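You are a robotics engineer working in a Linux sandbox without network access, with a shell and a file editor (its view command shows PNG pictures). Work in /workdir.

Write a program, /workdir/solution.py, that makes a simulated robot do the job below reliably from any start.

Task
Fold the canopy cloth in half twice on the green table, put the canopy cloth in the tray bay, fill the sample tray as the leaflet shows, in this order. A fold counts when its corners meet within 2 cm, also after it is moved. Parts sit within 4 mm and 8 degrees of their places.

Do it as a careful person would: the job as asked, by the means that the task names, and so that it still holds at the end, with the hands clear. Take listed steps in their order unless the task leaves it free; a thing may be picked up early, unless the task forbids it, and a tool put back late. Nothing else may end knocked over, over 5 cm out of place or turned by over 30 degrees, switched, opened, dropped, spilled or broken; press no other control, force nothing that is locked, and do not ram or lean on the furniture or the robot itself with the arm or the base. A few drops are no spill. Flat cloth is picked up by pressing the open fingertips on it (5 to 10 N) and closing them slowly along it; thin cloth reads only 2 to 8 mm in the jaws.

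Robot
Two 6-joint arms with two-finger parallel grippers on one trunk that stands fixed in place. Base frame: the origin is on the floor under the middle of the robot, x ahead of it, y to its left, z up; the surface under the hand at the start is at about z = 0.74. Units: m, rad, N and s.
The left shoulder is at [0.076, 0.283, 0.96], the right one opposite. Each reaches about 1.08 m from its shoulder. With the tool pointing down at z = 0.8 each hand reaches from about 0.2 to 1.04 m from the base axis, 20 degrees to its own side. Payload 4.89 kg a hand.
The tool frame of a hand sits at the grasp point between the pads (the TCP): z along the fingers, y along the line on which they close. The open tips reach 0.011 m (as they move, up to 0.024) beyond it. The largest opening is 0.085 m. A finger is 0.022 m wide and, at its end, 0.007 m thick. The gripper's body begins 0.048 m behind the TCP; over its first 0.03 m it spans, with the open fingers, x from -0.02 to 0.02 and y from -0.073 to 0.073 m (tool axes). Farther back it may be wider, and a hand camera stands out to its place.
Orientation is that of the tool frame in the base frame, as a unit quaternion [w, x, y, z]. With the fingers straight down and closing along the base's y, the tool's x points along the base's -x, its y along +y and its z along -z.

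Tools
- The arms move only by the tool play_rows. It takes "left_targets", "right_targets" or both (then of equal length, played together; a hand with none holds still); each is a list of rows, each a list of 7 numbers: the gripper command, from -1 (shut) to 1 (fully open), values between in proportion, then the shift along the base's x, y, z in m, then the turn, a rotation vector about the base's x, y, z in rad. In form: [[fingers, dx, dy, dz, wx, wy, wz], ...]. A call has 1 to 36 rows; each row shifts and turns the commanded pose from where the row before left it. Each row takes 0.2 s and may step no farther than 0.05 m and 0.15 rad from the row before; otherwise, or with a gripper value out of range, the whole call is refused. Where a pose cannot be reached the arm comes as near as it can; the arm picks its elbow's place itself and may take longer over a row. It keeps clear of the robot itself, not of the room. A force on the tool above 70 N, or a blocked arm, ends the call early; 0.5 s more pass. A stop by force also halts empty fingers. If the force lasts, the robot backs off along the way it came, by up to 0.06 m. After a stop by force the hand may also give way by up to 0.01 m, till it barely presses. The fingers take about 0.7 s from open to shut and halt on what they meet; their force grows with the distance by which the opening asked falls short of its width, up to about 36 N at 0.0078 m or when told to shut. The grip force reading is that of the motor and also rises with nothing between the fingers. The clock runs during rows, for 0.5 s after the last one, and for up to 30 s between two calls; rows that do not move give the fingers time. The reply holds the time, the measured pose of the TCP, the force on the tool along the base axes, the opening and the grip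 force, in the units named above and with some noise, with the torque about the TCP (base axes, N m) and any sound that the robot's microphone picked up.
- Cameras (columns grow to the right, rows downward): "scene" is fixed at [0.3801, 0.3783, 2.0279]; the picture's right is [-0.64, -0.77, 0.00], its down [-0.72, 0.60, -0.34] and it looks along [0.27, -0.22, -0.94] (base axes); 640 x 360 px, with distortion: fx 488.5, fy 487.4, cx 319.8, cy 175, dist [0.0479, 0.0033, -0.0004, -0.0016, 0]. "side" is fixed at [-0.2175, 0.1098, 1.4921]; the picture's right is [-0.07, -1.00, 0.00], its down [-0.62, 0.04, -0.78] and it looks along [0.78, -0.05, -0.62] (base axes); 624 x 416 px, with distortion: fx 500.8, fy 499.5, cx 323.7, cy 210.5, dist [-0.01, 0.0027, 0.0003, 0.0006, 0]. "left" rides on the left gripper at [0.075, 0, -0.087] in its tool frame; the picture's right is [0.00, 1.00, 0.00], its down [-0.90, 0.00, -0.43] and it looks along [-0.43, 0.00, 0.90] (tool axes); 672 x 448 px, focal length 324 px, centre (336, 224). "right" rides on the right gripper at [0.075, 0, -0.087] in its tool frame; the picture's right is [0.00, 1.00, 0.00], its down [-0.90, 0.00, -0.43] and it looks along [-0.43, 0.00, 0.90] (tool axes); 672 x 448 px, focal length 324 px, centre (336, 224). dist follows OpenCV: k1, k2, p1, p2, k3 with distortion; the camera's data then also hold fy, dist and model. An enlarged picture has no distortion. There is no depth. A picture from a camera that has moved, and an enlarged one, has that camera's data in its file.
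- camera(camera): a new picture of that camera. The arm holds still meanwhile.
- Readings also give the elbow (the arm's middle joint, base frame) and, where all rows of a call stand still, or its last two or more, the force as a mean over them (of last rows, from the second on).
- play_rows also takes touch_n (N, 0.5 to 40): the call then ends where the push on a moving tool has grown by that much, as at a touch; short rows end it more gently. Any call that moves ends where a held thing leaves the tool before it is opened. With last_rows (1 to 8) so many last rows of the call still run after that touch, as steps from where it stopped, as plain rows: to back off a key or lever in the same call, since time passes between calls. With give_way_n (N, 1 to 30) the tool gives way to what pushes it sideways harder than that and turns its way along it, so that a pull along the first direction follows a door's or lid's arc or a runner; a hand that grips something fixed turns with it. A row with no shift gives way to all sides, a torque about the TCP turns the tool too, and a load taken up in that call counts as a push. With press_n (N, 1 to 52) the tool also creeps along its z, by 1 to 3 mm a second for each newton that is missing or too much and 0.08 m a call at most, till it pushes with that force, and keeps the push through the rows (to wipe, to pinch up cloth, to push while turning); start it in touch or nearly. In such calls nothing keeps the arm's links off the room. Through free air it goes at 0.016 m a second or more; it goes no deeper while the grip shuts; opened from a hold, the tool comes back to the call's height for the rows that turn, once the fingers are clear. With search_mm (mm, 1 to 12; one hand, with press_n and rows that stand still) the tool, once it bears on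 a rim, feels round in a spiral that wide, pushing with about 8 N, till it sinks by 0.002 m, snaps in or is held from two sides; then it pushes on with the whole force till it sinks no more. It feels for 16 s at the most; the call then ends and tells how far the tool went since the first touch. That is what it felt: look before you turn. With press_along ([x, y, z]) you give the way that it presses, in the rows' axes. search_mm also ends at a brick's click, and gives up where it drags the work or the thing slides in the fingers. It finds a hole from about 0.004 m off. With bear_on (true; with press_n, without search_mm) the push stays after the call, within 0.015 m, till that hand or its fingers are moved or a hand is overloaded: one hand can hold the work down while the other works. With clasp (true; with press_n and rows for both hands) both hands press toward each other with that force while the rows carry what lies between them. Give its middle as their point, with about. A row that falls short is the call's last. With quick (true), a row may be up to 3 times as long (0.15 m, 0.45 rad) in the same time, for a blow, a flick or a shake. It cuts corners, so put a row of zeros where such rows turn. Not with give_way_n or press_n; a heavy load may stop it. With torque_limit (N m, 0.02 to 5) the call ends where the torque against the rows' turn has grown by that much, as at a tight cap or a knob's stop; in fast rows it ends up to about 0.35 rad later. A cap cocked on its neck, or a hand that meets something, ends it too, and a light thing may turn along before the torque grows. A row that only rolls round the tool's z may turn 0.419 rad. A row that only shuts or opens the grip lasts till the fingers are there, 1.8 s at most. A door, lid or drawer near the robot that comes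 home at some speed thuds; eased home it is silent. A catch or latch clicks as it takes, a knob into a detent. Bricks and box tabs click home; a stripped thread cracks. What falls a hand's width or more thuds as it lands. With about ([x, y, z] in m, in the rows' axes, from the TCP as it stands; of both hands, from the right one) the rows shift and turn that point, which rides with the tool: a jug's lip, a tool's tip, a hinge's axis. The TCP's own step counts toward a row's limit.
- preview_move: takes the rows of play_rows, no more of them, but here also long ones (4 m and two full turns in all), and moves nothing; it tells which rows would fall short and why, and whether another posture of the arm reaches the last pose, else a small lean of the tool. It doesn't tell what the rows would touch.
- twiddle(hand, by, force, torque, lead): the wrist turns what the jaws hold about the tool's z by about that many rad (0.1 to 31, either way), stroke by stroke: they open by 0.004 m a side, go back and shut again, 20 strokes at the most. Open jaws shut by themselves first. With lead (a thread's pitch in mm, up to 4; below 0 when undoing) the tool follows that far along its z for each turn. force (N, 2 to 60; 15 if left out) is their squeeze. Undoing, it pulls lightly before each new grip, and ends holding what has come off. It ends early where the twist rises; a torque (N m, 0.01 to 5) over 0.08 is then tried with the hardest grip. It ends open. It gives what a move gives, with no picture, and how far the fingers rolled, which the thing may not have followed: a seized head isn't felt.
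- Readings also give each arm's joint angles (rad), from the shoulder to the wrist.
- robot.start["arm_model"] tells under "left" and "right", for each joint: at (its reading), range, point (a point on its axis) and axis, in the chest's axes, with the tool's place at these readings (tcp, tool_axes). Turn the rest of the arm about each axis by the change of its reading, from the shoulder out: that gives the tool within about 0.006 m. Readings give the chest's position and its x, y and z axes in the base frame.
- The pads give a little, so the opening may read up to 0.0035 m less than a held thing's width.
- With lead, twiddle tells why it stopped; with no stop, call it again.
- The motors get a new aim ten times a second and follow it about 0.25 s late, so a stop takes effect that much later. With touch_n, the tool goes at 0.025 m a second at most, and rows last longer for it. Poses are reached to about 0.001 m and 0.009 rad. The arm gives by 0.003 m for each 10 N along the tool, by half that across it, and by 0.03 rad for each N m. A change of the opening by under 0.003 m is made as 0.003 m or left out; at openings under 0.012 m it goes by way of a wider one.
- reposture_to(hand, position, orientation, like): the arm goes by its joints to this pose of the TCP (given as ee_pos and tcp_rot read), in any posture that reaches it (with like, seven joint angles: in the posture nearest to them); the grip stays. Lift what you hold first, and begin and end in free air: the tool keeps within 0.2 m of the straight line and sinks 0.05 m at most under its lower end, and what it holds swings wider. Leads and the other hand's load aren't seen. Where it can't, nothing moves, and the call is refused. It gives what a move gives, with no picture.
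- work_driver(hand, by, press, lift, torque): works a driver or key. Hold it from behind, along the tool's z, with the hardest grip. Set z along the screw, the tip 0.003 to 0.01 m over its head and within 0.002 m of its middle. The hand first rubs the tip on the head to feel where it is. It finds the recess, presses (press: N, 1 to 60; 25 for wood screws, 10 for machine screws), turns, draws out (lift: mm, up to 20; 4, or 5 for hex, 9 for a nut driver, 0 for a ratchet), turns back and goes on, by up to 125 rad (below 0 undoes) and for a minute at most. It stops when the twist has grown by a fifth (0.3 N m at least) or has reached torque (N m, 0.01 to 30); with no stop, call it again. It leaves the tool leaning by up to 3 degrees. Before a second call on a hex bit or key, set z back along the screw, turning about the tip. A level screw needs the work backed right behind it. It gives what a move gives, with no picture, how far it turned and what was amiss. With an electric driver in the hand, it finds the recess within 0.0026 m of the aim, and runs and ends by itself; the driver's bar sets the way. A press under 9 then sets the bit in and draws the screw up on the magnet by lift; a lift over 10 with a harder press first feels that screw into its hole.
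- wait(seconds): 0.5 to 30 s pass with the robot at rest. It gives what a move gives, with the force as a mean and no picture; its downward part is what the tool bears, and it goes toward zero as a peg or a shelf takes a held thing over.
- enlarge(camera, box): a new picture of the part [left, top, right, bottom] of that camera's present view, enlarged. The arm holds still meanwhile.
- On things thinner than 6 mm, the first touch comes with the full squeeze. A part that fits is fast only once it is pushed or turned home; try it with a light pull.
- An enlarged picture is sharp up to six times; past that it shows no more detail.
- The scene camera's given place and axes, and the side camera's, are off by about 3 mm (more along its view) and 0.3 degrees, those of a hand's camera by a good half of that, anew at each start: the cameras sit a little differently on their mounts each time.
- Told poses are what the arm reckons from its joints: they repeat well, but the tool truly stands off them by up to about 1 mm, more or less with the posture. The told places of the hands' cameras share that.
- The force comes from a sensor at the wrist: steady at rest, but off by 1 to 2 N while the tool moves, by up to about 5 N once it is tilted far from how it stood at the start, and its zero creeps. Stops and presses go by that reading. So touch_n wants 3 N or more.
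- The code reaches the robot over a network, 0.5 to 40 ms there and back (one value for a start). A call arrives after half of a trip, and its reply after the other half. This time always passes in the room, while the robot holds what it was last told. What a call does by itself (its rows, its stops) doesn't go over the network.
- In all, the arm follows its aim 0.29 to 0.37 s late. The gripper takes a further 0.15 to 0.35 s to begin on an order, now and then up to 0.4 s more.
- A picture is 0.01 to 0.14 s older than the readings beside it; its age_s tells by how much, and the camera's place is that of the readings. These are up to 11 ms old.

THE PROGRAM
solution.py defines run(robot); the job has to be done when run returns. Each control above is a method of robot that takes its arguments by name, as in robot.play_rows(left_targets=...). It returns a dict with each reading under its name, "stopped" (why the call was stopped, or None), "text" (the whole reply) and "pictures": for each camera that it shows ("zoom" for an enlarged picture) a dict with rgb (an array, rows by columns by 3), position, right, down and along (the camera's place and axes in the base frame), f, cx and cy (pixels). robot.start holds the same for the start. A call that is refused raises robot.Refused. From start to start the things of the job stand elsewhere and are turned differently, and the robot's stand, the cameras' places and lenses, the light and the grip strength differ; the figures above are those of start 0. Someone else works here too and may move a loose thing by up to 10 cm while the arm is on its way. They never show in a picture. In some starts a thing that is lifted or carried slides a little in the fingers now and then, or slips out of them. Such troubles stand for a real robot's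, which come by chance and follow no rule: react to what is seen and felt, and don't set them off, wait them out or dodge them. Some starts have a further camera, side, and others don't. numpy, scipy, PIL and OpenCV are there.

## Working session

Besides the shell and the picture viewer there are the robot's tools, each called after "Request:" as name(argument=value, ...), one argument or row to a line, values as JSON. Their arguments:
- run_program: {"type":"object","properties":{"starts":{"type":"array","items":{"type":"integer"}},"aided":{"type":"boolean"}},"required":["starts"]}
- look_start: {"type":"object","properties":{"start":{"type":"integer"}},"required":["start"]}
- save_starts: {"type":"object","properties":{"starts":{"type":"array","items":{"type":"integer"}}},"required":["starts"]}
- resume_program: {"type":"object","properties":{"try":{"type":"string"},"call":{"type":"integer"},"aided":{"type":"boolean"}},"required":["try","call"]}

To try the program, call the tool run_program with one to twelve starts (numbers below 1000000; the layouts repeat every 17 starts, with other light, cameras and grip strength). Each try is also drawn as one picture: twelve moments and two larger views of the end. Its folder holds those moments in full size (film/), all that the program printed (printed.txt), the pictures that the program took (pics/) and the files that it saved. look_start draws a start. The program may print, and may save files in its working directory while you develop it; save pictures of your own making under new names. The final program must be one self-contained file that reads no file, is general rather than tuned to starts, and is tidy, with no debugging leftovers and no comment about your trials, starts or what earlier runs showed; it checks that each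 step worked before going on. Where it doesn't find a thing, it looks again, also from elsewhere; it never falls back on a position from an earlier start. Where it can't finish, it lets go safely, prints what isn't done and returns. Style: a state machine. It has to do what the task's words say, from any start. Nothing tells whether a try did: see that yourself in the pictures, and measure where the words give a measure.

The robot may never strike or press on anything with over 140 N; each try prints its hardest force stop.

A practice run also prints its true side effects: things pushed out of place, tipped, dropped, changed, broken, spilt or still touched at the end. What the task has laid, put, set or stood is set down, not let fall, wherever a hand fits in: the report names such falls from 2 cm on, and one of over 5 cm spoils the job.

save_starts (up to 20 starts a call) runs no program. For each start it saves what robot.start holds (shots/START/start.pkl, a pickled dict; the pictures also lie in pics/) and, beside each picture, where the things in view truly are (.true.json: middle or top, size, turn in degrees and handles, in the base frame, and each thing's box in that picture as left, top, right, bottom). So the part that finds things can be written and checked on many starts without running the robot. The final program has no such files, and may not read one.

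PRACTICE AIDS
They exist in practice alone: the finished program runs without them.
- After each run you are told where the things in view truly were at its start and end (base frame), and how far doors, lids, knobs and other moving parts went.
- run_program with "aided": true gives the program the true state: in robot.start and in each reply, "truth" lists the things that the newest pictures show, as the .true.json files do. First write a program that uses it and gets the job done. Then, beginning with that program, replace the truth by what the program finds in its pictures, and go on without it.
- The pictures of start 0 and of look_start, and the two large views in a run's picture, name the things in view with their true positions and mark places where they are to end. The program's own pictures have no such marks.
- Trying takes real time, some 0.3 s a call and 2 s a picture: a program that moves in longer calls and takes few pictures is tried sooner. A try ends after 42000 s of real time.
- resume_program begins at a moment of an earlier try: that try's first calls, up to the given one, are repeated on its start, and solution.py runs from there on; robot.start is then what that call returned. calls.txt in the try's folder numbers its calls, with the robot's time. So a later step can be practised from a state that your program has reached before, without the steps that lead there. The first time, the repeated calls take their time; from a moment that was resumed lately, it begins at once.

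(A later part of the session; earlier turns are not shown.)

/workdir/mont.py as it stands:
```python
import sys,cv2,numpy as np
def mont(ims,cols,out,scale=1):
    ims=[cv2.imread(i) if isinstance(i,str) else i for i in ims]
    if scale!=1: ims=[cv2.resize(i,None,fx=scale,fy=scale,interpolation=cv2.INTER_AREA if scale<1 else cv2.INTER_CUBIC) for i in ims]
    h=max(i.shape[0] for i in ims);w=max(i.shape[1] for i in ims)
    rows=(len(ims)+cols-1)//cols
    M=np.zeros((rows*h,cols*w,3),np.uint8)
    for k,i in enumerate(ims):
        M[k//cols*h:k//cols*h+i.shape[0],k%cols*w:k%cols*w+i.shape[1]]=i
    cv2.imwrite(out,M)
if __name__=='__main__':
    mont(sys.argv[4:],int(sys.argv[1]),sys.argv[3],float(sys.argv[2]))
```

```bash
cd /workdir; cat src/x_exp65.py; cat r65.py; cat g64.py; cat src/dbg.py
```

```text
VAR = 2
OVERS = (-0.005, 0.019)
def run(robot):
    J = resumed(robot); rig, sc = J.rig, J.scooper
    C = rig.corners(); J.cloth_place = np.array([0.0, -0.29]); sc.depth = 0.141
    J.before = J.now = 'x'; J.hist = []; J.see_cloth(0.35); sheet = J.sheet
    sc.side = 1 if C[:, 0].mean() < sheet.middle[0] else -1
    hand = sc.carrier(); side = sc.side
    def show(tag):
        rig.view(hand); C = rig.corners(); t = rig.tip(hand)
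        d = (C - t) * [-side * 1000, 1000, 1000]; D = np.linalg.norm(C[:, None] - C, axis=-1).max()
        print(tag, 'z%d' % (t[2] * 1000), 'l%.2f' % rig.pose(hand).lean[1], d.round().astype(int).tolist(), 'max%d' % (D * 1000), 'w%.1f' % (rig.width(hand) * 1000))
    def to(over):
        type(sc)._wanted_overhang = lambda s: over
        sc.x = 0.0; sc.swing(J.sheet, 0.0); J.cloth_place = sc.goal(); J.see_cloth(0.35)
        print('want', over, 'is %.1f' % (sc.overhang(J.sheet) * 1000), rig.cloth(), (J.sheet.sides() * 1000).round())
    sc.choose_place(0.0, 0.140); print('front', sc.front)
    for over in OVERS: to(over)
    sheet = J.sheet
    print('start', rig.cloth(), 'side', side, hand, 'overhang', sc.overhang(sheet))
    L = sc.depth - (sc.overhang(sheet) - sc.GAP)
    old = [(0.115, L + 0.07, 0.5, 0), (0.11, L + 0.005, 0.5, 0), (0.045, 0.068, 0.56, 0), (0.012, 0.038, 0.62, 0), (0.0, 0.018, 0.7, 0)]
    steep = [(0.115, L + 0.06, 0.1, 0), (0.11, L + 0.005, 0.1, 0.0), (0.055, 0.09, 0.1, 0.008), (0.028, 0.06, 0.15, 0.017), (0.01, 0.035, 0.3, 0.012), (0.002, 0.021, 0.55, 0.003), (0.0, 0.018, 0.7, 0)]
    lift0 = ((0.015, 0.05, 1.2), (0.08, 0.19, 0.5)); lift1 = ((0.008, 0.03, 1.1), (0.03, 0.08, 0.6), (0.09, 0.13, 0.1), (0.11, 0.18, 0.1))
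    off, lift, way, comb = [(0.02, lift0, old, 0), (0.02, lift1, steep, 1), (0.035, lift1, steep, 0), (0.035, lift0, old, 0), (0.05, lift1, steep, 0)][VAR]
    aside = -side * off
    x, y = sheet.corners()[:, 0].mean() + aside, sc.front - sc.GAP
    held = sc.overhang(sheet) - sc.GAP; near = BAY[1] - sc.depth / 2 + held + 0.005
    sc.front = -0.341; y = sc.front - sc.GAP
    lift = [rig.tipped(hand, [x, y + on, z], sc.YAW, (0.0, lean)) for on, z, lean in lift]
    lay = [rig.tipped(hand, J.tray.place([aside - side * c * comb, near + v], z), sc.YAW, (0.0, lean)) for v, z, lean, c in way]
    print('scoop', sc._scoop(hand, x, sheet)); show('held')
    rig.go(hand, *lift, speed=0.12); show('lifted')
    rig.go(hand, lay[0], speed=0.12); show('over')
    rig.go(hand, *lay[1:-3 if way is steep else -2], speed=0.06); show('lay')
    for p in lay[-3 if way is steep else -2:]:
        rig.go(hand, p, speed=0.06); show('lay')
    sc._let_go(hand)
    J.cloth_place = J.tray.place(BAY)[:2]; J.see_cloth(0.35, hand); print('end', rig.cloth(), (J.sheet.sides() * 1000).round(), [round(J.sheet.bluntness(k) * 1000, 1) for k in (0, 1)])
from fake import *
g={};exec(''.join(open('/workdir/src/'+f).read() for f in 'a_base.py b_scene.py c_sheet.py d_cloth.py e_parts.py f_fill.py g_job.py'.split()),g)
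def job(n):
    fk=Fake(n,None);J=g['Job'](fk);rig=J.rig;rig.frame=g['Frame'](*table(n));J.tray.frame=g['Frame']([.225,-.118,0],0);B=g['Block']
    rig.blocks.update({'table':B((0,0),g['TABLE'],0.),'parts':B((.475,0),(.26,.66),.08),'tray':J.tray.block()})
    t=start_truth(n).get('leaflet');rig.blocks['leaflet']=g['Leaflet'](g['Frame'](g['at'](rig.frame.from_base(t['centre'])-[0,.0965,0],0),np.radians(t['yaw'])-rig.frame.yaw)) if t else g['Leaflet'](g['Frame']([.12,.095,0],0))
    return J
if __name__=='__main__':
  for n in (0,3,5,2,4,6):
    J=job(n);rig=J.rig;sc=J.scooper;h=sc.carrier()
    for x in (-.03,.03):
        P=sc._lay_poses(h,x,.092-.07+.028,.117)
        Q=[rig.tipped(h,J.tray.place([x,.05+y],z),np.pi,(0,l)) for y,z,l in ((.115,.187,0),(.11,.16,0),(.11,.122,0),(.055,.09,0),(.03,.06,0),(.015,.033,0))]
        print(n,h,x,'now',[p.lean.round(2).tolist() for p in P],'\n     min',[p.lean.round(2).tolist() for p in Q],round(min(rig.room(h,p,.018,['tray']) for p in Q),3))
from h64 import *
from res64 import R
import itertools,time
ims=[]
for p in sorted(glob.glob('tmp/h_%s*.pkl'%sys.argv[1])):
    n=int(p.split('start')[1][:-4]);F,T=frames(n);h=pickle.load(open(p,'rb'))
    S=[k for k,r in enumerate(h) if r['kind']=='strip'];sh=lambda r:g['Sheet'](view(r['f'],F),r['place'],.28,T)
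    for i,e in zip(S,S[1:]+[None]):
        seg=h[i:e];fl=[r for r in h[:i] if r['kind']=='flat'][-1];P=[k for k,r in enumerate(seg) if r['kind']=='pack']
        if not P: continue
        ed=[r for r in seg[:P[0]] if r['kind']=='edge'][-1];side=1 if seg[P[0]-1]['eye'][0]-.075>ed['corners'][:,0].mean() else -1
        top=2*(h[i]['corners'][:,1].mean()<-.24)+(side>0);m=sh(fl).margins(top)[::-1];out=[]
        for r in seg:
            if r['kind'] in('pack','bay'):
                k=(2 if side>0 else 3)-2*(r['kind']=='bay');s=sh(r);gap=s.corner_gap(k,m)*1000;out.append('%s %.0f(b%.0f)'%(r['kind'][0],gap,s.bluntness(k)*1000))
                if r is seg[P[0]]: continue
                c=s.corners()[k]+.015*g['unit'](s.middle-s.corners()[k])*1.41;G=g['Grid'](c-.04,c+.04,.0004);im=np.ascontiguousarray(np.clip(255*(view(r['f'],F).sample(G.points(.003))[:,:,::-1]/255.)**.7,0,255).astype(np.uint8))
                t=s._crossing(k).to_base(g['at'](-np.sign(g['toward']((k+.5)*np.pi/2))*m,0))[:2];cv2.circle(im,G.cell(t).round().astype(int).tolist(),3,(0,0,255),-1)
                for a in(17,45,73): cv2.circle(im,G.cell(s._outermost(k,np.radians(a))).round().astype(int).tolist(),2,(0,255,255),-1)
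                im=cv2.resize(im[::-1],(190,190));cv2.putText(im,'%d %d g%.0f'%(n,r['t'],gap),(3,100),0,.5,(255,255,255),1);ims.append(im)
        tr='' if e or n not in R else 'TRUE xy %.0f'%(1000*max(np.linalg.norm((np.array(a)-b)[:2]) for a,b in itertools.combinations(R[n],2)))
        print(n,int(h[i]['t']),'top',top,(m*1000).round(),*out,tr)
ims+=[0*ims[0]]*(-len(ims)%10);cv2.imwrite('tmp/m.png',np.vstack([np.hstack(ims[k:k+10]) for k in range(0,len(ims),10)]))

import pickle, os, traceback
np.set_printoptions(precision=3, suppress=True, linewidth=200)
def start_no():
    try: return int(os.getcwd().split('start')[-1].split('_')[0].split('/')[0])
    except ValueError: return 0
PlainRig = Rig
class Rig(PlainRig):
    def __init__(s, robot):
        PlainRig.__init__(s, robot); s.T = {}; s.n = 0; s.log = []; s.notes = open('notes.txt', 'w')
        for t in robot.start.get('truth') or []: s.T[t['name']] = t
        for h in HANDS: s.jaws[h] = s.width(h)
    def note(s, *a):
        print(s.n, round(s.last['time']), *a, file=s.notes, flush=True)
    def view(s, camera, box=None):
        v = PlainRig.view(s, camera, box)
        d = dict(v.__dict__); d['rgb'] = cv2.imencode('.png', v.rgb)[1]; d['free'] = cv2.imencode('.png', v.free)[1]
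        T = {k: {a: (s.frame.from_base(b) if a in ('centre', 'top', 'own_corners') else b) for a, b in t.items()} for k, t in s.T.items()}
        pickle.dump((d, T, s.frame.yaw, {h: (s.pose(h).p, s.pose(h).yaw, s.pose(h).lean, s.width(h)) for h in HANDS}), open('view_%03d_%s.pkl' % (s.n, camera), 'wb'))
        return v
    def call(s, c, **k):
        r = PlainRig.call(s, c, **k); s.n += 1
        for t in r.get('truth') or []: s.T[t['name']] = t
        if c == 'play_rows':
            s.note(' '.join('%s %s F%s w%.1f' % (h[0], (s.tip(h) * 1000).round(), s.force(h).round(), s.width(h) * 1000) for h in HANDS if h + '_targets' in k), [x for x in k if 'targets' not in x])
            for l in r['text'].split('\n'):
                if not l.startswith(('time', 'left_', 'right_', 'chest', 'left joints', 'right joints')) and 'as much as was asked' not in l: s.note('  !', l[:200])
        return r
    def corners(s):
        return s.frame.from_base(s.T['canopy cloth']['own_corners']) if 'canopy cloth' in s.T else None
    def cloth(s):
        if 'canopy cloth' not in s.T: return ''
        c = s.T['canopy cloth']; C = s.corners(); D = np.sort(np.linalg.norm(C[:, None] - C, axis=-1)[np.triu_indices(4, 1)])
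        return '%s top%d pairs%s' % ((C * 1000).round().astype(int).tolist(), (c['top_z'] - .74) * 1000, (D[[0, 1, 5]] * 1000).round().astype(int).tolist())
    def snap(s, sh, tag):
        s.note('SNAP', tag, s.cloth(), *(('area%.2f' % (sh.area / SIDE ** 2), 'sides', (sh.sides() * 1000).round(), 'flaws', (sh.flaws() * 1000).round() if sh.area > .84 * SIDE ** 2 else '') if sh.found else ()))
        pickle.dump((sh.__dict__ | {'grid': sh.grid.__dict__, 'stripes': sh.stripes.astype(np.float16), 'depth': None}, s.corners()), open('snap_%03d_%s.pkl' % (s.n, tag), 'wb'))
PlainFolder = Folder
class Folder(PlainFolder):
    def _centred(s, grip, sheet, view):
        pose = grip.pose; q = PlainFolder._centred(s, grip, sheet, view); s.rig.note('CENTRE', ((q.p - pose.p) * 1000).round(1), 'lean', q.lean, s.rig.cloth()); return q
    def corner_height(s, sheet, k):
        z = PlainFolder.corner_height(s, sheet, k); C = s.rig.corners()
        t = 0 if C is None else C[np.linalg.norm(C[:, :2] - sheet.corners()[k], axis=1).argmin(), 2]
        s.rig.note('HEIGHT', k, '%.1f %.1f' % (z * 1000, t * 1000)); s.rig.log.append('h%d=%.1f(%.0f)' % (k, z * 1000, t * 1000)); return z
    def pinch(s, grips, **k):
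        ok = PlainFolder.pinch(s, grips, **k)
        for h in grips if s.rig.T else (): s.rig.view(h)
        s.rig.note('PINCHED', s.rig.cloth()); return ok
    def _lay_poses(s, hand, x, scale):
        r = PlainFolder._lay_poses(s, hand, x, scale); s.rig.note('LAY', hand, r and [p.lean for p in r[3:]]); return r
class Smoother(Smoother):
    def _sweep(s, xy, way, first, last, lean, force):
        s.rig.note('SWEEP', 'brush' if lean else 'stretch', first); super()._sweep(xy, way, first, last, lean, force)
PlainScooper = Scooper
class Scooper(PlainScooper):
    def spied(s, method, *a):
        rig = s.rig; play = rig.play; rig.note('FRONT', s.front, s.depth, s.overhang(a[0]), a[0].slant())
        def spy(rows, **k):
            ok = play(rows, **k); h = list(rows)[0]
            if rig.jaws[h] < 0.03 and len(rows) == 1 and rig.T: rig.view(h); rig.note('   ', rig.cloth())
            return ok
        rig.play = spy
        try: return method(s, *a)
        finally: del rig.play
    def stow(s, *a): return s.spied(PlainScooper.stow, *a)
    def fold(s, *a): return s.spied(PlainScooper.fold, *a)
PlainFiller = Filler
SCORE = [0]; _fitted, _examine = Part.fitted, Part.examine
def fitted(s, *a):
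    r = _fitted(s, *a); SCORE[0] = r[1]; return r
def examine(s, *a):
    SCORE[0] = _examine(s, *a); return SCORE[0]
Part.fitted, Part.examine = fitted, examine
import time
class Planner(Planner):
    def move(s, part):
        t = time.process_time(); m = super().move(part)
        s.rig.note('PLAN', part.name, '%.1fs' % (time.process_time() - t), *((np.array(m.start), np.array(m.end[:2]), 'seat' if m.seats else m.goal.foot, 'tilt%d' % np.degrees(m.goal.tilt())) if m else ('NONE',))); return m
    def way(s, part, move):
        t = time.process_time(); w = super().way(part, move)
        s.rig.note('WAY', '%.1fs' % (time.process_time() - t), len(w), (np.array([p.p for p in w[::max(1, len(w) // 7)]]) * 1000).round().astype(int).tolist()); return w
class Filler(PlainFiller):
    def truth(s, part):
        t = s.rig.T.get(part.name.replace(' ', ' sample '))
        return (s.rig.frame.from_base(t['centre']), np.radians(t['yaw']) - s.rig.frame.yaw, t['tilt']) if t else (np.zeros(3), 0, 0)
    def err(s, part):
        c, yaw, tilt = s.truth(part)
        if part.foot is None: return 'none'
        return '%s%s%s' % (((part.placed([0, 0, part.kind.height / 2]) - c) * 1000).round(1), '' if part.turn is None else ' turn%d' % np.degrees(wrap(part.turn - yaw, part.kind.period)), ' tilt%d/%d' % (np.degrees(part.tilt()), tilt) if tilt or part.tilt() else '')
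    def note_places(s):
        c = s.rig.blocks.get('cloth'); PlainFiller.note_places(s)
        if c: s.rig.blocks['cloth'] = c
    def sight(s, part, grip):
        ok = PlainFiller.sight(s, part, grip); s.rig.note('SIGHT', part.name, ok, '%.2f' % SCORE[0], s.err(part), (part.foot * 1000).round()); return ok
    def examine(s, part):
        ok = PlainFiller.examine(s, part); s.rig.note('EXAMINE', part.name, ok, '%.2f' % SCORE[0], s.err(part), (part.foot * 1000).round(), part.axes[:, 2]); return ok
    def pick(s, part, grip):
        ok = PlainFiller.pick(s, part, grip); s.rig.note('PICK', part.name, ok, 'w%.1f' % (s.rig.width('right') * 1000)); return ok
    def see_tray(s, *a, **k):
        ok = PlainFiller.see_tray(s, *a, **k); t = s.rig.T.get('sample tray', {'centre': np.zeros(3)})
        s.rig.note('TRAY', ok, (s.tray.frame.origin * 1000).round(1), round(np.degrees(s.tray.frame.yaw), 2), 'true', (s.rig.frame.from_base(t['centre']) * 1000).round(1)); return ok
    def insert(s, move, *a):
        part = [p for p in s.parts if p.name == move.goal.name][0]
        s.rig.note('HELD', part.name, s.err(part))
        ok = PlainFiller.insert(s, move, *a); s.rig.note('INSERT', part.name, ok, ((s.rig.pose('right').p - move.end.on(move.goal).p) * 1000).round(1)); return ok
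plain_end = strip_end
def strip_end(view, frame):
    f = plain_end(view, frame); print('END', ((f.origin - frame.origin) * 1000).round(), (f.origin * 1000).round(), round(f.yaw, 2), file=open('end.txt', 'a')); return f
def run_no():
    try: return int(os.getcwd().split('/')[-1][:3])
    except ValueError: return 0
def resumed(robot):
    J = DJob(robot); rig = J.rig
    rig.call('camera', camera='scene'); t = rig.T['green table']; yaw = np.radians(t['yaw'])
    rig.frame = Frame(t['top'], wrap(yaw + np.pi * (np.array(t['top'][:2]) @ left_of(toward(yaw)) < 0)))
    J.tray.frame = Frame([0.225, -0.118, 0], 0)
    rig.blocks.update({'table': Block((0, 0), TABLE, 0.0), 'parts': Block((0.475, 0.0), (0.26, 0.66), 0.08), 'tray': J.tray.block()})
    t = rig.T.get('leaflet'); rig.blocks['leaflet'] = Leaflet(Frame(at(rig.frame.from_base(t['centre']) - [0, 0.0965, 0], 0), np.radians(t['yaw']) - rig.frame.yaw)) if t else Leaflet(Frame([0.12, 0.095, 0], 0))
    if rig.corners() is None: rig.view('left')
    J.cloth_place = rig.corners().mean(0)[:2]
    return J
LIMIT = 2400
FORCE = {}
class DJob(Job):
    def corners_meet(s, slack):
        s.hist.append('B' + ','.join('%.1f' % (s.sheet.bluntness(k) * 1000) for k in s.free_corners)); return Job.corners_meet(s, slack) and not (s.now == FORCE.get(start_no(), os.environ.get('UNDO')) and not s.tries['undo'])
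    def track_tray(s, view):
        ok = Job.track_tray(s, view); s.rig.note('TRACK', ok, (s.tray.frame.origin * 1000).round(1), round(np.degrees(s.tray.frame.yaw), 2)); return ok
    def see_cloth(s, *a):
        ok = Job.see_cloth(s, *a); s.rig.snap(s.sheet, s.before + '-' + s.now)
        if ok: s.hist.append('%.2f' % (s.sheet.area / SIDE ** 2) + ('/' + ','.join('%d' % round(f * 1000) + 'n' * bool(s.sheet.notch(k) > .0045) + 'b' * bool(s.sheet.bluntness(k) > .0095 > f) for k, f in enumerate(s.sheet.flaws())) if s.sheet.area > .84 * SIDE ** 2 else ''))
        if s.now not in ('inspect_flat',) and s.rig.cloth(): s.hist.append(s.rig.cloth().split('pairs')[1].replace(' ', ''))
        return ok
    def run(s, state=None, stop=()):
        state = state or s.find_work_place; s.hist = []; s.now = ''
        try:
            while state and state.__name__ not in stop:
                s.before, s.now = s.now, state.__name__; s.rig.note('STATE', s.now, s.rig.mounts if s.before == 'calibrate' else '')
                if s.now not in ('inspect_flat', 'inspect_strip', 'inspect_edge', 'inspect_packet', 'inspect_bay', 'find_work_place', 'find_front', 'find_tray', 'calibrate', 'spread'): s.hist.append({'bring_to_edge': 'e ', 'smooth': s.due and 'erbo'[s.due[0][0]] + str(s.due[0][1]), 'centre': 'c ', 'square_up': 'SQ%d' % (s.skew() * 1000 if s.now == 'square_up' else 0), 'turn_over': 'FLIP', 'choose_fold': '', 'sight_part': '.', 'pick_part': 'p', 'seat_part': 'S', 'set_part_down': 'A', 'next_part': '', 'carry_part': '', 'check_seat': '', 'count_part': '|', 'examine_part': 'E', 'release_part': '!', 'lose_track': '?'}.get(s.now, ' ' + s.now + ' '))
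                state = state(); s.hist += s.rig.log; s.rig.log = []
                if state in (s.spread, s.turn_over) and s.rig.last['time'] > LIMIT: s.hist.append('TIMEOUT'); break
                if s.now == 'survey': s.rig.note('SURVEY', *[p.name + ' ' + s.filler.err(p) + ';' for p in s.filler.parts if not p.seated])
                if s.now == 'spread': s.hist.append('s' if s.spreader.slid else 'P%d' % len(s.spreader.known) if s.spreader.laid else 'miss')
        except Exception: print(traceback.format_exc()[-900:])
        print(' '.join(''.join(h if len(h) < 2 and h != 's' else ' ' + h + ' ' for h in s.hist).split())); state is None and s.report()
def run(robot):
    DJob(robot).run()
```

```bash
cd /workdir; cat src/a_base.py
```

```text
"""Folds the canopy cloth in half twice, lays it in the tray bay and fills the sample tray as the leaflet shows.

The class Job is the state machine. Places are in the table's frame: the origin is the middle of its top,
x runs from the cloth's end to the parts' end, y away from the robot and z up.
"""

import collections
import copy
import functools
import itertools

import cv2
import numpy as np
from scipy import ndimage, optimize
from scipy.spatial.transform import Rotation

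HANDS = ("left", "right")
OUTWARD = {"left": -1.0, "right": 1.0}
UP = np.array([0.0, 0.0, 1.0])
FINGERS_DOWN = Rotation.from_quat([0, 1, 0, 0])
JAW_MAX = 0.085
LENS = np.array([0.075, 0.0, -0.087])
SIGHT = np.array([-0.18, 0.0, 0.984])


# ---------------------------------------------------------------- geometry

def norm(v):
    return float(np.linalg.norm(v))


def unit(v):
    v = np.asarray(v, float)
    return v / max(norm(v), 1e-9)


def wrap(angle, period=2 * np.pi):
    return (angle + period / 2) % period - period / 2


def heading(v):
    return float(np.arctan2(v[1], v[0]))


def toward(angle):
    return np.array([np.cos(angle), np.sin(angle)])


def left_of(v):
    return np.array([-v[1], v[0]])


def turned(v, angle):
    return np.asarray(v) @ np.array([toward(angle), left_of(toward(angle))])


def at(xy, z):
    return np.array([xy[0], xy[1], z], float)


def inside(points, size, centre=(0.0, 0.0)):
    return (np.abs(np.asarray(points)[..., :2] - centre) <= np.asarray(size) / 2).all(-1)


class Frame:
    """A level frame, given by its origin and turn in the frame that it is based on."""

    def __init__(self, origin, yaw):
        self.origin = np.array(origin, float)
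        self.yaw = float(yaw)
        self.axes = Rotation.from_euler("z", yaw).as_matrix()

    def to_base(self, p):
        return self.origin + np.asarray(p) @ self.axes.T

    def from_base(self, p):
        return (np.asarray(p) - self.origin) @ self.axes

    def nudged(self, x, y, yaw, z=0.0):
        return Frame(self.origin + [x, y, z], self.yaw + yaw)


class Pose:
    """A tool pose: place, turn about the upright, and the lean of the fingers.

    With no lean the hand's camera sits opposite to toward(yaw) and the jaws
    close across it. The lean is a level vector: where the fingers point, in rad.
    """

    def __init__(self, p, yaw, lean=(0.0, 0.0)):
        self.p = np.array(p, float)
        self.yaw = float(yaw)
        self.lean = np.array(lean, float)
        tilt = Rotation.from_rotvec([self.lean[1], -self.lean[0], 0.0])
        self.rot = tilt * Rotation.from_rotvec(self.yaw * UP) * FINGERS_DOWN
        self.axes = self.rot.as_matrix()

    @staticmethod
    def of(p, rot):
        z = rot.apply(UP)
        lean = unit(z[:2]) * np.arccos(np.clip(-z[2], -1, 1))
        level = Rotation.from_rotvec([-lean[1], lean[0], 0.0]) * rot
        return Pose(p, heading(level.apply([-1.0, 0, 0])), lean)

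    def moved(self, shift):
        return Pose(self.p + shift, self.yaw, self.lean)

    def backed(self, distance):
        return self.moved(-distance * self.axes[:, 2])

    def placed(self, p):
        return Pose(p, self.yaw, self.lean)

    def blend(self, other, s):
        return Pose(self.p + s * (other.p - self.p), self.yaw + s * (other.yaw - self.yaw),
                    self.lean + s * (other.lean - self.lean))


class View:
    """A picture with its camera's data, in a given frame."""

    def __init__(self, picture, frame):
        self.rgb = np.asarray(picture["rgb"])
        self.height, self.width = self.rgb.shape[:2]
        self.eye = frame.from_base(picture["position"])
        axes = np.array([picture[k] for k in ("right", "down", "along")], float) @ frame.axes
        self.axes = Rotation.from_matrix(axes).as_matrix()
        self.focal = np.array([picture["f"], picture.get("fy", picture["f"])], float)
        self.centre = np.array([picture["cx"], picture["cy"]], float) - 0.5
        self.dist = np.array(picture.get("dist", np.zeros(5)), float)
        self.free = np.pad(np.ones((self.height - 4, self.width - 4), np.uint8), 2)

    def remounted(self, error):
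        """The same picture from a camera that is shifted and turned by error, in its own axes."""
        view = copy.copy(self)
        view.eye = self.eye + error[:3] @ self.axes
        view.axes = Rotation.from_rotvec(error[3:]).as_matrix() @ self.axes
        return view

    def _bend(self, n):
        k1, k2, p1, p2, k3 = self.dist[:5]
        x, y = n[..., 0], n[..., 1]
        r2 = np.minimum(x * x + y * y, 3.0)
        k = 1 + r2 * (k1 + r2 * (k2 + r2 * k3))
        return np.stack([x * k + 2 * p1 * x * y + p2 * (r2 + 2 * x * x),
                         y * k + p1 * (r2 + 2 * y * y) + 2 * p2 * x * y], -1)

    def pixel(self, points):
        c = (np.asarray(points, float) - self.eye) @ self.axes.T
        n = c[..., :2] / np.maximum(c[..., 2:], 1e-4)
        return (self._bend(n) if self.dist.any() else n) * self.focal + self.centre

    def ray(self, pixels):
        seen = (np.asarray(pixels, float) - self.centre) / self.focal
        n = seen
        if self.dist.any():
            for _ in range(6):
                n = n + seen - self._bend(n)
        return np.concatenate([n, np.ones_like(n[..., :1])], -1) @ self.axes

    def ground(self, pixels, z=0.0):
        ray = self.ray(pixels)
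        return self.eye + ray * ((z - self.eye[2]) / ray[..., 2:])

    def shows(self, points):
        uv = np.round(np.clip(self.pixel(points), 0, [self.width - 1, self.height - 1])).astype(int)
        return self.free[uv[..., 1], uv[..., 0]] > 0

    def frames(self, points):
        """Whether all the points lie well before the camera, and some of them in its picture."""
        size = np.array([self.width, self.height])
        return ((points - self.eye) @ self.axes[2]).min() > 0.07 and inside(self.pixel(points), size, size / 2).any()

    def without(self, things):
        """The same picture, in which these things count as not seen."""
        view = copy.copy(self)
        view.free = self.free.copy()
        for thing in things:
            view.hide(thing.points())
        return view

    def box(self, points):
        """The part of the picture to enlarge for these points."""
        uv = self.pixel(points)
        size = np.array([self.width, self.height])
        half = size / 2 * np.clip((np.ptp(uv, axis=0) / size).max(), 1 / 6, 1)
        centre = np.clip((uv.min(0) + uv.max(0)) / 2, half, size - half)
        return [*(centre - half), *(centre + half)]

    def hide(self, points):
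        """Marks what lies behind the hull of these points as not seen."""
        points = points[(points - self.eye) @ self.axes[2] > 0.01]
        if len(points) > 2:
            hull = cv2.convexHull(np.clip(self.pixel(points), -9999, 9999).astype(np.int32))
            cv2.fillConvexPoly(self.free, hull, 0)
            cv2.polylines(self.free, [hull], True, 0, int(self.focal[0] / 30))

    def sample(self, points, image=None):
        """The picture's values at a 2-D array of points; 0 outside of it."""
        uv = np.clip(self.pixel(points), -9, 9999).astype(np.float32)
        return cv2.remap(self.rgb if image is None else image, uv[..., 0], uv[..., 1], cv2.INTER_LINEAR)


class Grid:
    """A raster over the table: columns along x, rows along y."""

    def __init__(self, low, high, step):
        self.low, self.step = np.array(low, float), step
        self.size = np.round((np.array(high) - self.low) / step).astype(int) + 1

    def points(self, z=0.0):
        x, y = np.meshgrid(*(self.low[k] + self.step * np.arange(self.size[k]) for k in (0, 1)))
        return np.stack([x, y, np.full_like(x, z)], -1)

    def cell(self, xy):
        return (np.asarray(xy)[..., :2] - self.low) / self.step

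    def place(self, cells):
        return self.low + self.step * np.asarray(cells)

    def read(self, image, xy):
        cells = self.cell(xy)
        return ndimage.map_coordinates(image, [cells[..., 1], cells[..., 0]], order=1, output=float)


class Block:
    """Something in the way: an upright prism over a rectangle with round corners."""

    def __init__(self, centre, size, top, yaw=0.0, radius=0.0):
        self.centre, self.half = np.array(centre[:2], float), np.array(size, float) / 2
        self.top, self.radius = top, radius
        self.axes = np.array([toward(yaw), left_of(toward(yaw))])

    def beside(self, points):
        out = np.abs((points[..., :2] - self.centre) @ self.axes.T) - self.half
        return np.linalg.norm(np.maximum(out, 0), axis=-1) + np.minimum(out.max(-1), 0) - self.radius

    def points(self):
        corners = self.centre + (self.half + self.radius) * [[1, 1], [1, -1], [-1, -1], [-1, 1]] @ self.axes
        return np.array([at(xy, z) for xy in corners for z in (0.0, self.top)])

    def gap(self, points):
        beside, above = self.beside(points), points[..., 2] - self.top
        return np.hypot(np.maximum(beside, 0), np.maximum(above, 0)) + np.minimum(np.maximum(beside, above), 0)


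# ---------------------------------------------------------------- the robot

def finger_length(opening):
    """How far the fingertips reach beyond the TCP."""
    return float(np.interp(opening, [0, 0.045, 0.065, JAW_MAX], [0.0235, 0.0225, 0.019, 0.012]))


@functools.lru_cache(64)
def hand_outline(opening):
    """Points on the outside of the fingers, and of the rest of the hand, in tool axes."""
    def skin(profile):
        rings = np.vstack([np.linspace(a, b, 5) for a, b in zip(profile, profile[1:])])
        return np.vstack([rings * [x, y, 1] for x in (-1, 0, 1) for y in (-1, 1)])

    half, tip = opening / 2, finger_length(opening)
    knuckle = 0.061 + 0.1 * opening, -0.061 - 0.29 * opening
    fingers = skin([(0.011, half, tip - 0.037), (0.011, half, tip), (0.011, half + 0.007, tip),
                    (0.008, half + 0.013, tip - 0.006), (0.008, half + 0.013, tip - 0.036)])
    body = skin([(0.014, half + 0.014, tip - 0.038), (0.014, half + 0.031, tip - 0.045),
                 (0.014, *knuckle), (0.037, 0.03, -0.1), (0.037, 0.03, -0.15)])
    palm = skin([(0.019, 0.0, -0.047), (0.019, 0.025, -0.047)])
    camera = [(x, y, z) for x, z in ((0.088, -0.082), (0.066, -0.092), (0.097, -0.103), (-0.052, -0.082))
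              for y in (-0.013, 0.013)]
    return fingers, np.vstack([body, palm, camera])


Posture = collections.namedtuple("Posture", "stretch pitch roll spine")


class Arm:
    """What one arm can reach, from the robot's own model of it."""

    THICK = np.array([0.07] * 7 + [0.06, 0.06, 0.05])

    def __init__(self, start, hand):
        model = start["arm_model"][hand]
        point = np.array(model["point"]) + start["chest position"]
        tcp = np.array(model["tcp"]) + start["chest position"]
        across = np.array(model["axis"][1])
        self.root = at(point[0], point[1][2])
        self.upper = norm(np.cross(point[3] - point[1], across))
        self.fore = norm(np.cross(point[4] - point[3], across))
        self.offset = float((point[5] - point[0]) @ across)
        self.wrist = float((point[6] - point[5]) @ np.cross(across, UP))
        self.tool = norm(np.cross(tcp - point[5], model["axis"][5]))

    def posture(self, p, axes):
        """The share of its length that the arm stretches, the wrist's pitch and roll, and points along the arm."""
        x, _, z = axes.T
        head = p - self.tool * z
        bearing = self.bearing(head)
        ahead = at(toward(bearing), 0)
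        outward = unit(np.cross(z, np.cross(UP, ahead)))
        wrist = head - self.wrist * outward
        far, high = (wrist - self.root) @ ahead, wrist[2] - self.root[2]
        span = np.hypot(far, high)
        rise = np.arctan2(high, far) + np.arccos(np.clip(
            (self.upper ** 2 + span ** 2 - self.fore ** 2) / (2 * self.upper * span), -1, 1))
        elbow = self.root + self.upper * (np.cos(rise) * ahead + np.sin(rise) * UP)
        end = self.root + far * ahead + high * UP
        spine = np.vstack([np.linspace(elbow, end, 6), (end + wrist) / 2, wrist, wrist - 0.03 * outward, head])
        roll = np.arctan2(np.cross(-x, outward) @ z, -x @ outward)
        pitch = heading([(end - elbow)[2], (end - elbow) @ ahead]) % (2 * np.pi) + heading([outward @ ahead, outward[2]])
        return Posture(float(span / (self.upper + self.fore)), pitch, float(roll), spine)

    def bearing(self, p):
        w = p - self.root
        return heading(w) - float(np.arcsin(np.clip(self.offset / max(norm(w[:2]), 1e-6), -1, 1)))


class Rig:
    """Moves and pictures, in the frame of the work place."""

    STRETCH = 0.978
    PITCH = 4.68
    ROLL = 2.9
    FLOORS = ("table", "plate")

    def __init__(self, robot):
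        self.robot = robot
        self.last = robot.start
        self.arms = {hand: Arm(robot.start, hand) for hand in HANDS}
        self.jaws = {hand: JAW_MAX for hand in HANDS}
        self.frame = Frame([0, 0, 0], 0)
        self.mounts = {hand: np.zeros(6) for hand in HANDS}
        self.blocks = {}

    def call(self, control, **arguments):
        reply = getattr(self.robot, control)(**arguments)
        if "left_ee_pos" in reply:
            self.last = reply
        return reply

    def view(self, camera, box=None):
        """A new picture, or that part of it enlarged."""
        if box is None:
            picture = self.call("camera", camera=camera)["pictures"][camera]
        else:
            picture = self.call("enlarge", camera=camera, box=[int(round(v)) for v in box])["pictures"]["zoom"]
        view = View(picture, self.frame)
        if camera in HANDS:
            pose = self.pose(camera)
            fingers, body = hand_outline(self.width(camera))
            for part in (fingers, body[body[:, 0] < 0.02]):
                for side in (-1, 1):
                    view.hide(pose.p + part[part[:, 1] * side >= 0] @ pose.axes.T)
            view = view.remounted(self.mounts[camera])
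        return view

    def wait(self, seconds):
        self.call("wait", seconds=seconds)

    def width(self, hand):
        return self.last[hand + "_width"]

    def force(self, hand):
        return np.array(self.last[hand + "_contact_force"]) @ self.frame.axes

    def pose(self, hand):
        w, x, y, z = self.last[hand + "_tcp_rot"]
        rot = Rotation.from_euler("z", -self.frame.yaw) * Rotation.from_quat([x, y, z, w])
        return Pose.of(self.frame.from_base(self.last[hand + "_ee_pos"]), rot)

    def tip(self, hand):
        pose = self.pose(hand)
        return pose.p + finger_length(self.width(hand)) * pose.axes[:, 2]

    def posture(self, hand, pose):
        posture = self.arms[hand].posture(self.frame.to_base(pose.p), self.frame.axes @ pose.axes)
        return posture._replace(spine=self.frame.from_base(posture.spine))

    def bearing(self, hand, p):
        """The yaw at which the hand at p has its camera toward the arm."""
        return self.arms[hand].bearing(self.frame.to_base(p)) - self.frame.yaw

    def reaches(self, hand, pose):
        posture = self.posture(hand, pose)
        return posture.stretch <= self.STRETCH and posture.pitch <= self.PITCH and abs(posture.roll) <= self.ROLL

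    def balls(self, hand, pose, opening):
        """Middles and radii of balls that stand for the arm, the hand and, last, the fingers."""
        fingers, body = (pose.p + points @ pose.axes.T for points in hand_outline(opening))
        return np.vstack([self.posture(hand, pose).spine, body, fingers]), np.pad(Arm.THICK, (0, len(body) + len(fingers)))

    def room(self, hand, pose, opening=0.0, without=()):
        """The least gap between the hand or its arm and the known things; fingers may touch what is worked on."""
        (points, thick), fingers = self.balls(hand, pose, opening), len(hand_outline(opening)[0])
        return min((float((block.gap(points) - thick)[:-fingers if name in self.FLOORS else None].min())
                    for name, block in self.blocks.items() if name not in without), default=1.0)

    def room_along(self, hand, path):
        """The least room on the way from where the hand is through these poses."""
        poses = [self.unwound(hand, pose) for pose in [self.pose(hand), *path]]
        return min(self.room(hand, a.blend(b, s), self.jaws[hand])
                   for a, b in zip(poses, poses[1:]) for s in np.linspace(0.1, 1, 10))

    def apart(self, poses, opening=0.0):
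        """The least gap between the two arms at these poses."""
        (left, thick), (right, _) = (self.balls(hand, poses[hand], opening) for hand in HANDS)
        return float((np.linalg.norm(left[:, None] - right, axis=-1) - thick[:, None] - thick).min())

    def tipped(self, hand, tip, yaw, lean=(0.0, 0.0), way=None, opening=0.0, most=1.1):
        """The pose with the fingertips at tip that leans no farther along way than the reach needs, or None."""
        way = toward(self.bearing(hand, tip)) if way is None else way
        for more in np.arange(0.0, most, 0.04):
            pose = Pose(tip, yaw, np.asarray(lean) + more * way)
            pose = pose.moved(-finger_length(opening) * pose.axes[:, 2])
            if self.reaches(hand, pose):
                return pose
        return None

    def facing(self, hand, target, distance, yaw=None, sight=SIGHT, pitch=0.0):
        """The steepest pose from which the hand's camera has the target along sight, in the tool's axes."""
        way = self.bearing(hand, target)
        yaw = way if yaw is None else yaw
        for lean in np.arange(0.0, 1.1, 0.05):
            pose = Pose(target, yaw, pitch * toward(yaw) + lean * toward(way))
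            pose = pose.moved(-pose.axes @ (LENS + distance * sight))
            if self.reaches(hand, pose):
                break
        return pose

    def unwound(self, hand, pose):
        """The pose with its yaw counted the way that the wrist can roll."""
        bearing = self.bearing(hand, pose.p)
        return Pose(pose.p, bearing + wrap(pose.yaw - bearing), pose.lean)

    def move(self, paths, speed=0.22, turn=0.7, jaws=None, **options):
        """Takes each hand through its list of poses, both in step; True unless it was stopped."""
        for hand, opening in (jaws or {}).items():
            self.jaws[hand] = opening
        paths = {hand: [self.unwound(hand, pose) for pose in [self.pose(hand)] + list(path)]
                 for hand, path in paths.items()}
        legs = len(next(iter(paths.values()))) - 1
        spans = [max(max(norm(p[k + 1].p - p[k].p) / speed,
                         (abs(p[k + 1].yaw - p[k].yaw) + norm(p[k + 1].lean - p[k].lean)) / turn, 1e-6)
                     for p in paths.values()) for k in range(legs)]
        ends = np.concatenate([[0], np.cumsum(spans)])
        count = int(np.ceil(ends[-1] / 0.2))
        pace = np.ones(count) if count < 3 else np.array([0.35, 0.75] + [1.0] * (count - 2) + [0.7, 0.3])
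        marks = np.interp(np.cumsum(pace) / pace.sum() * ends[-1], ends, np.arange(legs + 1))
        rows = {}
        for hand, path in paths.items():
            poses = [path[0]]
            for mark in marks:
                k = min(int(mark), legs - 1)
                poses.append(path[k].blend(path[k + 1], mark - k))
            rows[hand] = [self.row(hand, b.p - a.p, (b.rot * a.rot.inv()).as_rotvec())
                          for a, b in zip(poses, poses[1:])]
        return self.play(rows, **options)

    def insist(self, paths, **options):
        """A move that goes on to its last poses if it was stopped only because something left a hand."""
        if not self.move(paths, **options) and "left the tool" in self.last["text"]:
            self.move({hand: path[-1:] for hand, path in paths.items()}, **options)

    def go(self, hand, *poses, jaws=None, **options):
        return self.move({hand: poses}, jaws=None if jaws is None else {hand: jaws}, **options)

    def rest(self, hand):
        """A pose in which the hand is out of the other's way."""
        root = self.frame.from_base(self.arms[hand].root)[:2]
        p = at(root + 0.48 * unit([0.6 * OUTWARD[hand], -0.15] - root), 0.3)
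        return self.tipped(hand, p, self.bearing(hand, p))

    def make_way(self, hand, pose, jaws=None):
        """Takes the hand to a pose in free air, and the other hand to its rest."""
        other = HANDS[hand == "left"]
        paths = {hand: [pose]}
        if norm(self.pose(other).p - self.rest(other).p) > 0.02:
            paths[other] = [self.rest(other)]
            if norm((self.pose(other).p - pose.p)[:2]) < 0.25:
                self.move({other: paths.pop(other)})
        return self.move(paths, jaws=None if jaws is None else {hand: jaws})

    def row(self, hand, shift=(0, 0, 0), spin=(0, 0, 0), jaws=None):
        opening = self.jaws[hand] if jaws is None else jaws
        command = np.clip(2 * opening / JAW_MAX - 1, -1, 1)
        return [float(v) for v in (command, *self.frame.axes @ shift, *self.frame.axes @ spin)]

    def play(self, rows, **options):
        count = len(next(iter(rows.values())))
        for first in range(0, count, 36):
            part = {hand + "_targets": r[first:first + 36] for hand, r in rows.items()}
            reply = self.call("play_rows", **part, **options)
            if reply["stopped"] or "out of reach" in reply["text"]:
                return False
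        return True

    def set_jaws(self, jaws):
        self.jaws.update(jaws)
        self.play({hand: [self.row(hand)] for hand in jaws})
```

```bash
cd /workdir; time python g64.py 064 2>&1 | tail -40; cat res64.py | head -30; cat ed.py; cat fake2.py
```

```text
978 327 top 3 [18. 28.] p 12(b6) p 11(b7) 
978 637 top 3 [16. 30.] p 14(b10) p 14(b7) 
978 1281 top 0 [31. 19.] p 17(b4) p 15(b5) b 31(b10) b 29(b10) 
978 2690 top 1 [31. 21.] p 5(b4) p 4(b4) b 7(b3) TRUE xy 9
979 915 top 2 [29. 19.] p 15(b6) p 18(b8) 
979 1383 top 2 [28. 19.] p 13(b8) p 14(b7) b 16(b7) b 14(b7) TRUE xy 11
980 826 top 2 [27. 20.] p 7(b5) p 10(b4) b 27(b17) b 28(b17) 
980 2134 top 0 [33. 18.] p 11(b4) p 3(b4) b 9(b4) TRUE xy 25
981 916 top 0 [32. 21.] p 11(b5) p 8(b4) b 15(b6) TRUE xy 13
982 615 top 2 [33. 18.] p 10(b6) p 15(b7) 
982 975 top 0 [31. 19.] p 14(b8) p 3(b6) b 13(b5) b 14(b5) TRUE xy 13
983 375 top 2 [18. 22.] p 10(b5) p 8(b3) b 11(b4) TRUE xy 8
984 340 top 0 [29. 17.] p 16(b12) p 16(b10) 
984 2908 top 1 [32. 20.] p 6(b3) p 9(b5) b 12(b9) b 7(b7) 
984 3527 top 0 [30. 21.] p 21(b1) p 18(b2) b 24(b1) TRUE xy 22
985 1343 top 1 [21. 32.] p 5(b2) p 7(b4) b 10(b5) TRUE xy 7
986 525 top 2 [29. 23.] p 6(b3) p 6(b3) b 14(b5) TRUE xy 12
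987 1470 top 2 [23. 23.] p 13(b5) p 10(b5) b 23(b12) b 22(b12) 
987 1887 top 1 [18. 29.] p 8(b2) p 7(b6) b 13(b6) b 15(b9) 
987 2231 top 2 [18. 22.] p 5(b3) p 6(b4) b 10(b2) TRUE xy 35
988 254 top 1 [20. 31.] p 4(b4) p 5(b4) b 14(b5) b 13(b6) TRUE xy 12
989 269 top 2 [29. 21.] p 32(b12) p 31(b12) 
989 1029 top 2 [18. 22.] p 6(b1) p 8(b3) b 20(b11) b 20(b10) 
989 2147 top 2 [21. 22.] p 14(b5) p 12(b4) b 17(b9) b 16(b9) TRUE xy 14
import numpy as np, itertools
R={978:[[0.742,0.105,0.753],[0.746,0.11,0.756],[0.743,0.114,0.755],[0.746,0.112,0.749]],
979:[[0.84,-0.185,0.746],[0.845,-0.186,0.75],[0.834,-0.185,0.748],[0.842,-0.192,0.749]],
980:[[0.866,-0.138,0.748],[0.847,-0.136,0.762],[0.841,-0.134,0.76],[0.848,-0.137,0.756]],
981:[[0.853,-0.237,0.748],[0.853,-0.238,0.754],[0.841,-0.232,0.758],[0.853,-0.235,0.755]],
982:[[0.852,-0.191,0.746],[0.844,-0.187,0.748],[0.84,-0.185,0.748],[0.843,-0.187,0.749]],
983:[[0.641,0.023,0.747],[0.643,0.016,0.746],[0.645,0.016,0.75],[0.644,0.016,0.747]],
984:[[0.662,0.003,0.745],[0.659,-0.001,0.768],[0.644,0.015,0.763],[0.646,0.012,0.761]],
985:[[0.749,0.107,0.746],[0.748,0.108,0.758],[0.748,0.106,0.746],[0.743,0.111,0.747]],
986:[[0.644,0.024,0.746],[0.647,0.012,0.755],[0.642,0.018,0.757],[0.641,0.017,0.753]],
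987:[[0.638,0.014,0.749],[0.673,0.014,0.748],[0.645,0.012,0.761],[0.642,0.016,0.748]],
988:[[0.841,-0.043,0.748],[0.834,-0.048,0.751],[0.834,-0.049,0.746],[0.844,-0.043,0.752]],
989:[[0.642,0.022,0.751],[0.641,0.02,0.746],[0.641,0.008,0.756],[0.64,0.01,0.749]]}
if __name__=='__main__':
  for k,c in R.items():
    c=np.array(c);print(k,round(1000*max(np.linalg.norm(a-b) for a,b in itertools.combinations(c,2)),1),'xy',round(1000*max(np.linalg.norm((a-b)[:2]) for a,b in itertools.combinations(c,2)),1))
def sub(p,*pairs):
    p='/workdir/src/'+p;s=open(p).read()
    for a,b in zip(pairs[::2],pairs[1::2]):
        assert s.count(a)==1,(s.count(a),a)
        s=s.replace(a,b)
    open(p,'w').write(s)
# dry run with a rendered flat scene: python3 fake2.py START...
from fake import *
g={};exec(compile(open('/workdir/solution.py').read(),'solution.py','exec'),g)
FLAW=os.environ.get("FLAW");K1=os.environ.get("K1");TOP=int(os.environ.get('TOP',3));os.chdir('/workdir/tmp')
for n in map(int,sys.argv[1:]):
    F=g['Frame'](*table(n));TF=g['Frame']([.225,-.118,0],0);box=[None]
    def render(d):
        v=g['View'](d,F);u=np.stack(np.meshgrid(np.arange(672),np.arange(448)),-1);ins=g['inside'];P=v.ground(u);im=np.zeros((448,672,3),np.uint8)+70
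        im[ins(P,(1.2,.68))]=(110,150,105);im[ins(P,(.42,.3),(.11,.26))]=220
        Q=TF.from_base(v.ground(u,.018));im[ins(Q,(.212,.37))]=(60,63,72);im[ins(Q,(.2,.182),(0,-.0875))]=130
        for c,r in g['SOCKETS']: im[np.linalg.norm(Q[...,:2]-c,axis=-1)<r]=50
        now=getattr(J,'now','')
        sc=J.scooper
        c,sz={'inspect_strip':((-.05,-.26),(.28,.14)),'inspect_edge':(sc.goal(),(.14,sc.depth)),'fold_again':(sc.goal(),(.14,sc.depth)),'stow':(sc.goal(),(.14,sc.depth)),'inspect_packet':((sc.x,-.26),(.14,.14)),'pat_packet':((sc.x,-.26),(.14,.14)),'inspect_bay':((.225,-.026),(.14,.14))}.get(now,((-.05,-.17),(.28,.28) if J.tries['spread']>1 else (.2,.26)))
        m=ins(P,sz,c)
        if now=='choose_fold' and K1 and v.eye[0]<-.05: m=ins(v.ground(u,.006),sz,c)
        if sz[0]==.28 and sz[1]==.28 and FLAW and not J.tries["turn over"] and now=='inspect_flat': m&=np.abs(P[...,:2]-c).sum(-1)<.255
        im[m]=(35,50,120);im[m&(np.abs((P[...,:2]-c+np.array(sz)/2-.022+.028)%.056-.028)<.006).any(-1)]=(70,115,175);return cv2.GaussianBlur(im,(0,0),.7)
    fk=Fake(n,render);fk.st['left_width']=fk.st['right_width']=.085
    old=fk.play_rows
    def pr(**k):
        r=old(**k)
        for h in ('left','right'):
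            fk.st[h+'_width']=r[h+'_width']=max(r[h+'_width'],.004)
            if h+'_targets' in k:
                J.rig.last=r;p=J.rig.pose(h)
                if J.rig.frame.yaw and not J.rig.reaches(h,p): print('   unreachable',J.now,h,p.p,np.array(J.rig.posture(h,p)[:3]))
        if J.rig.frame.yaw:
            a=J.rig.apart({h:J.rig.pose(h) for h in ('left','right')})
            if a<.03: print('   apart',J.now,round(a,3),J.rig.tip('left').round(2))
        return r
    fk.play_rows=pr
    g['Folder'].corner_height=(lambda s,sh,k,f=g['PlainFolder'].corner_height:(print('  h',k,round(f(s,sh,k)*1000,1),round(s.rig.room('left',s.rig.pose('left'),.085),3),end=''),.001 if k==TOP else .007)[1]);J=g['DJob'](fk);J.rig.T={};print('start',n);J.run(stop=('survey',));print(round(fk.st['time']),'s',J.rig.n,'calls',{k:(b.centre-b.half).round(2).tolist() for k,b in J.rig.blocks.items() if k in('leaflet 0','tray')})
real	0m21.380s
user	0m20.618s
sys	0m0.953s
```

```bash
cd /workdir; ls runs | cut -c1-3 | sort | uniq -c | tail -22; ls runs/060_start957 | head -20; ls runs/059_start945 | grep snap | tail -22; cat res.py | head -20 | cut -c1-200; cat dev.py | head -40
```

```text
     12 047
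      1 048
      1 049
      1 050
      1 051
     12 052
      1 053
      1 054
     12 055
     12 056
      4 057
      4 058
     12 059
     12 060
     12 061
     12 062
      9 063
     12 064
      1 065
      1 066
      1 067
      1 068
import json,glob,pickle,sys,os,cv2,numpy as np
from mont import mont
np.set_printoptions(precision=3,suppress=True,linewidth=200)
def load_src(*names):
    g={}
    for n in names: exec(compile(open('/workdir/src/'+n).read(),n,'exec'),g)
    return g
def pic(png):
    d=json.load(open(png[:-4]+'.json'));d['rgb']=cv2.imread(png)[:,:,::-1].copy();return d
def start_truth(s):
    T={}
    for f in glob.glob(f'/workdir/shots/{s%17}/pics/*.true.json'):
        for t in json.load(open(f))['things']: T[t['name']]=t
    return T
def table(s):
    t=start_truth(s)['green table'];return t['top'],np.radians(t['yaw'])
def save(im,name='a'): cv2.imwrite(f'/workdir/tmp/{name}.png',im[:,:,::-1] if im.ndim==3 else im)cat: res.py: No such file or directory
```

```bash
cd /workdir; ls; ls -la runs/060_start957 | head; for r in 055 056 059 060 061; do echo $r $(ls runs/${r}_*/ | wc -l); done
```

```text
__pycache__
a62.py
a63.py
a64.py
a65.py
bak
build.sh
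crn.py
curl.py
dev.py
e64.py
ed.py
f1.py
f1b.py
fake.py
fake2.py
fake3.py
fake5.py
flat.py
flat2.py
flip.py
g64.py
gal.py
h64.py
hist.py
kite.py
lib0.py
m64.py
m65.py
m66.py
m67.py
mont.py
moved.py
nn.sh
notch.py
notch2.py
o64.py
o65.py
packs.py
pair.py
pdata.py
pics
pk.py
r65.py
rem.py
res64.py
runs
s64.py
sh2.py
sheet.py
shots
sk.py
snaps.py
solution.py
src
src_020
src_021
src_022
src_024
src_028
src_029
src_030a
src_030b
src_031
src_037
src_038
src_039
src_042
src_043
src_047
src_052
src_055
src_056
src_059
src_060
src_061
start0
steps.py
stg.py
strips.py
t10.py
t11.py
t12.py
t13.py
t14.py
t15.py
t16.py
t17.py
t18.py
t19.py
t2.py
t20.py
t21.py
t22.py
t23.py
t24.py
t25.py
t26.py
t27.py
t28.py
t29.py
t3.py
t30.py
t31.py
t32.py
t4.py
t40.py
t41.py
t42.py
t43.py
t5.py
t53.py
t55.py
t56.py
t57.py
t58.py
t6.py
t60.py
t61.py
t62.py
t63.py
t64.py
t7.py
t8.py
t9.py
t_scene.py
tab.py
tmp
tr2.py
tr3.py
tr4.py
v65.sh
vis.py
vw.py
w65.py
total 24
drwxr-xr-x   2 agent agent 12288 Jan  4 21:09 .
drwxr-xr-x 281 agent agent 12288 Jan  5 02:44 ..
055 260
056 2133
059 23
060 23
061 23
```

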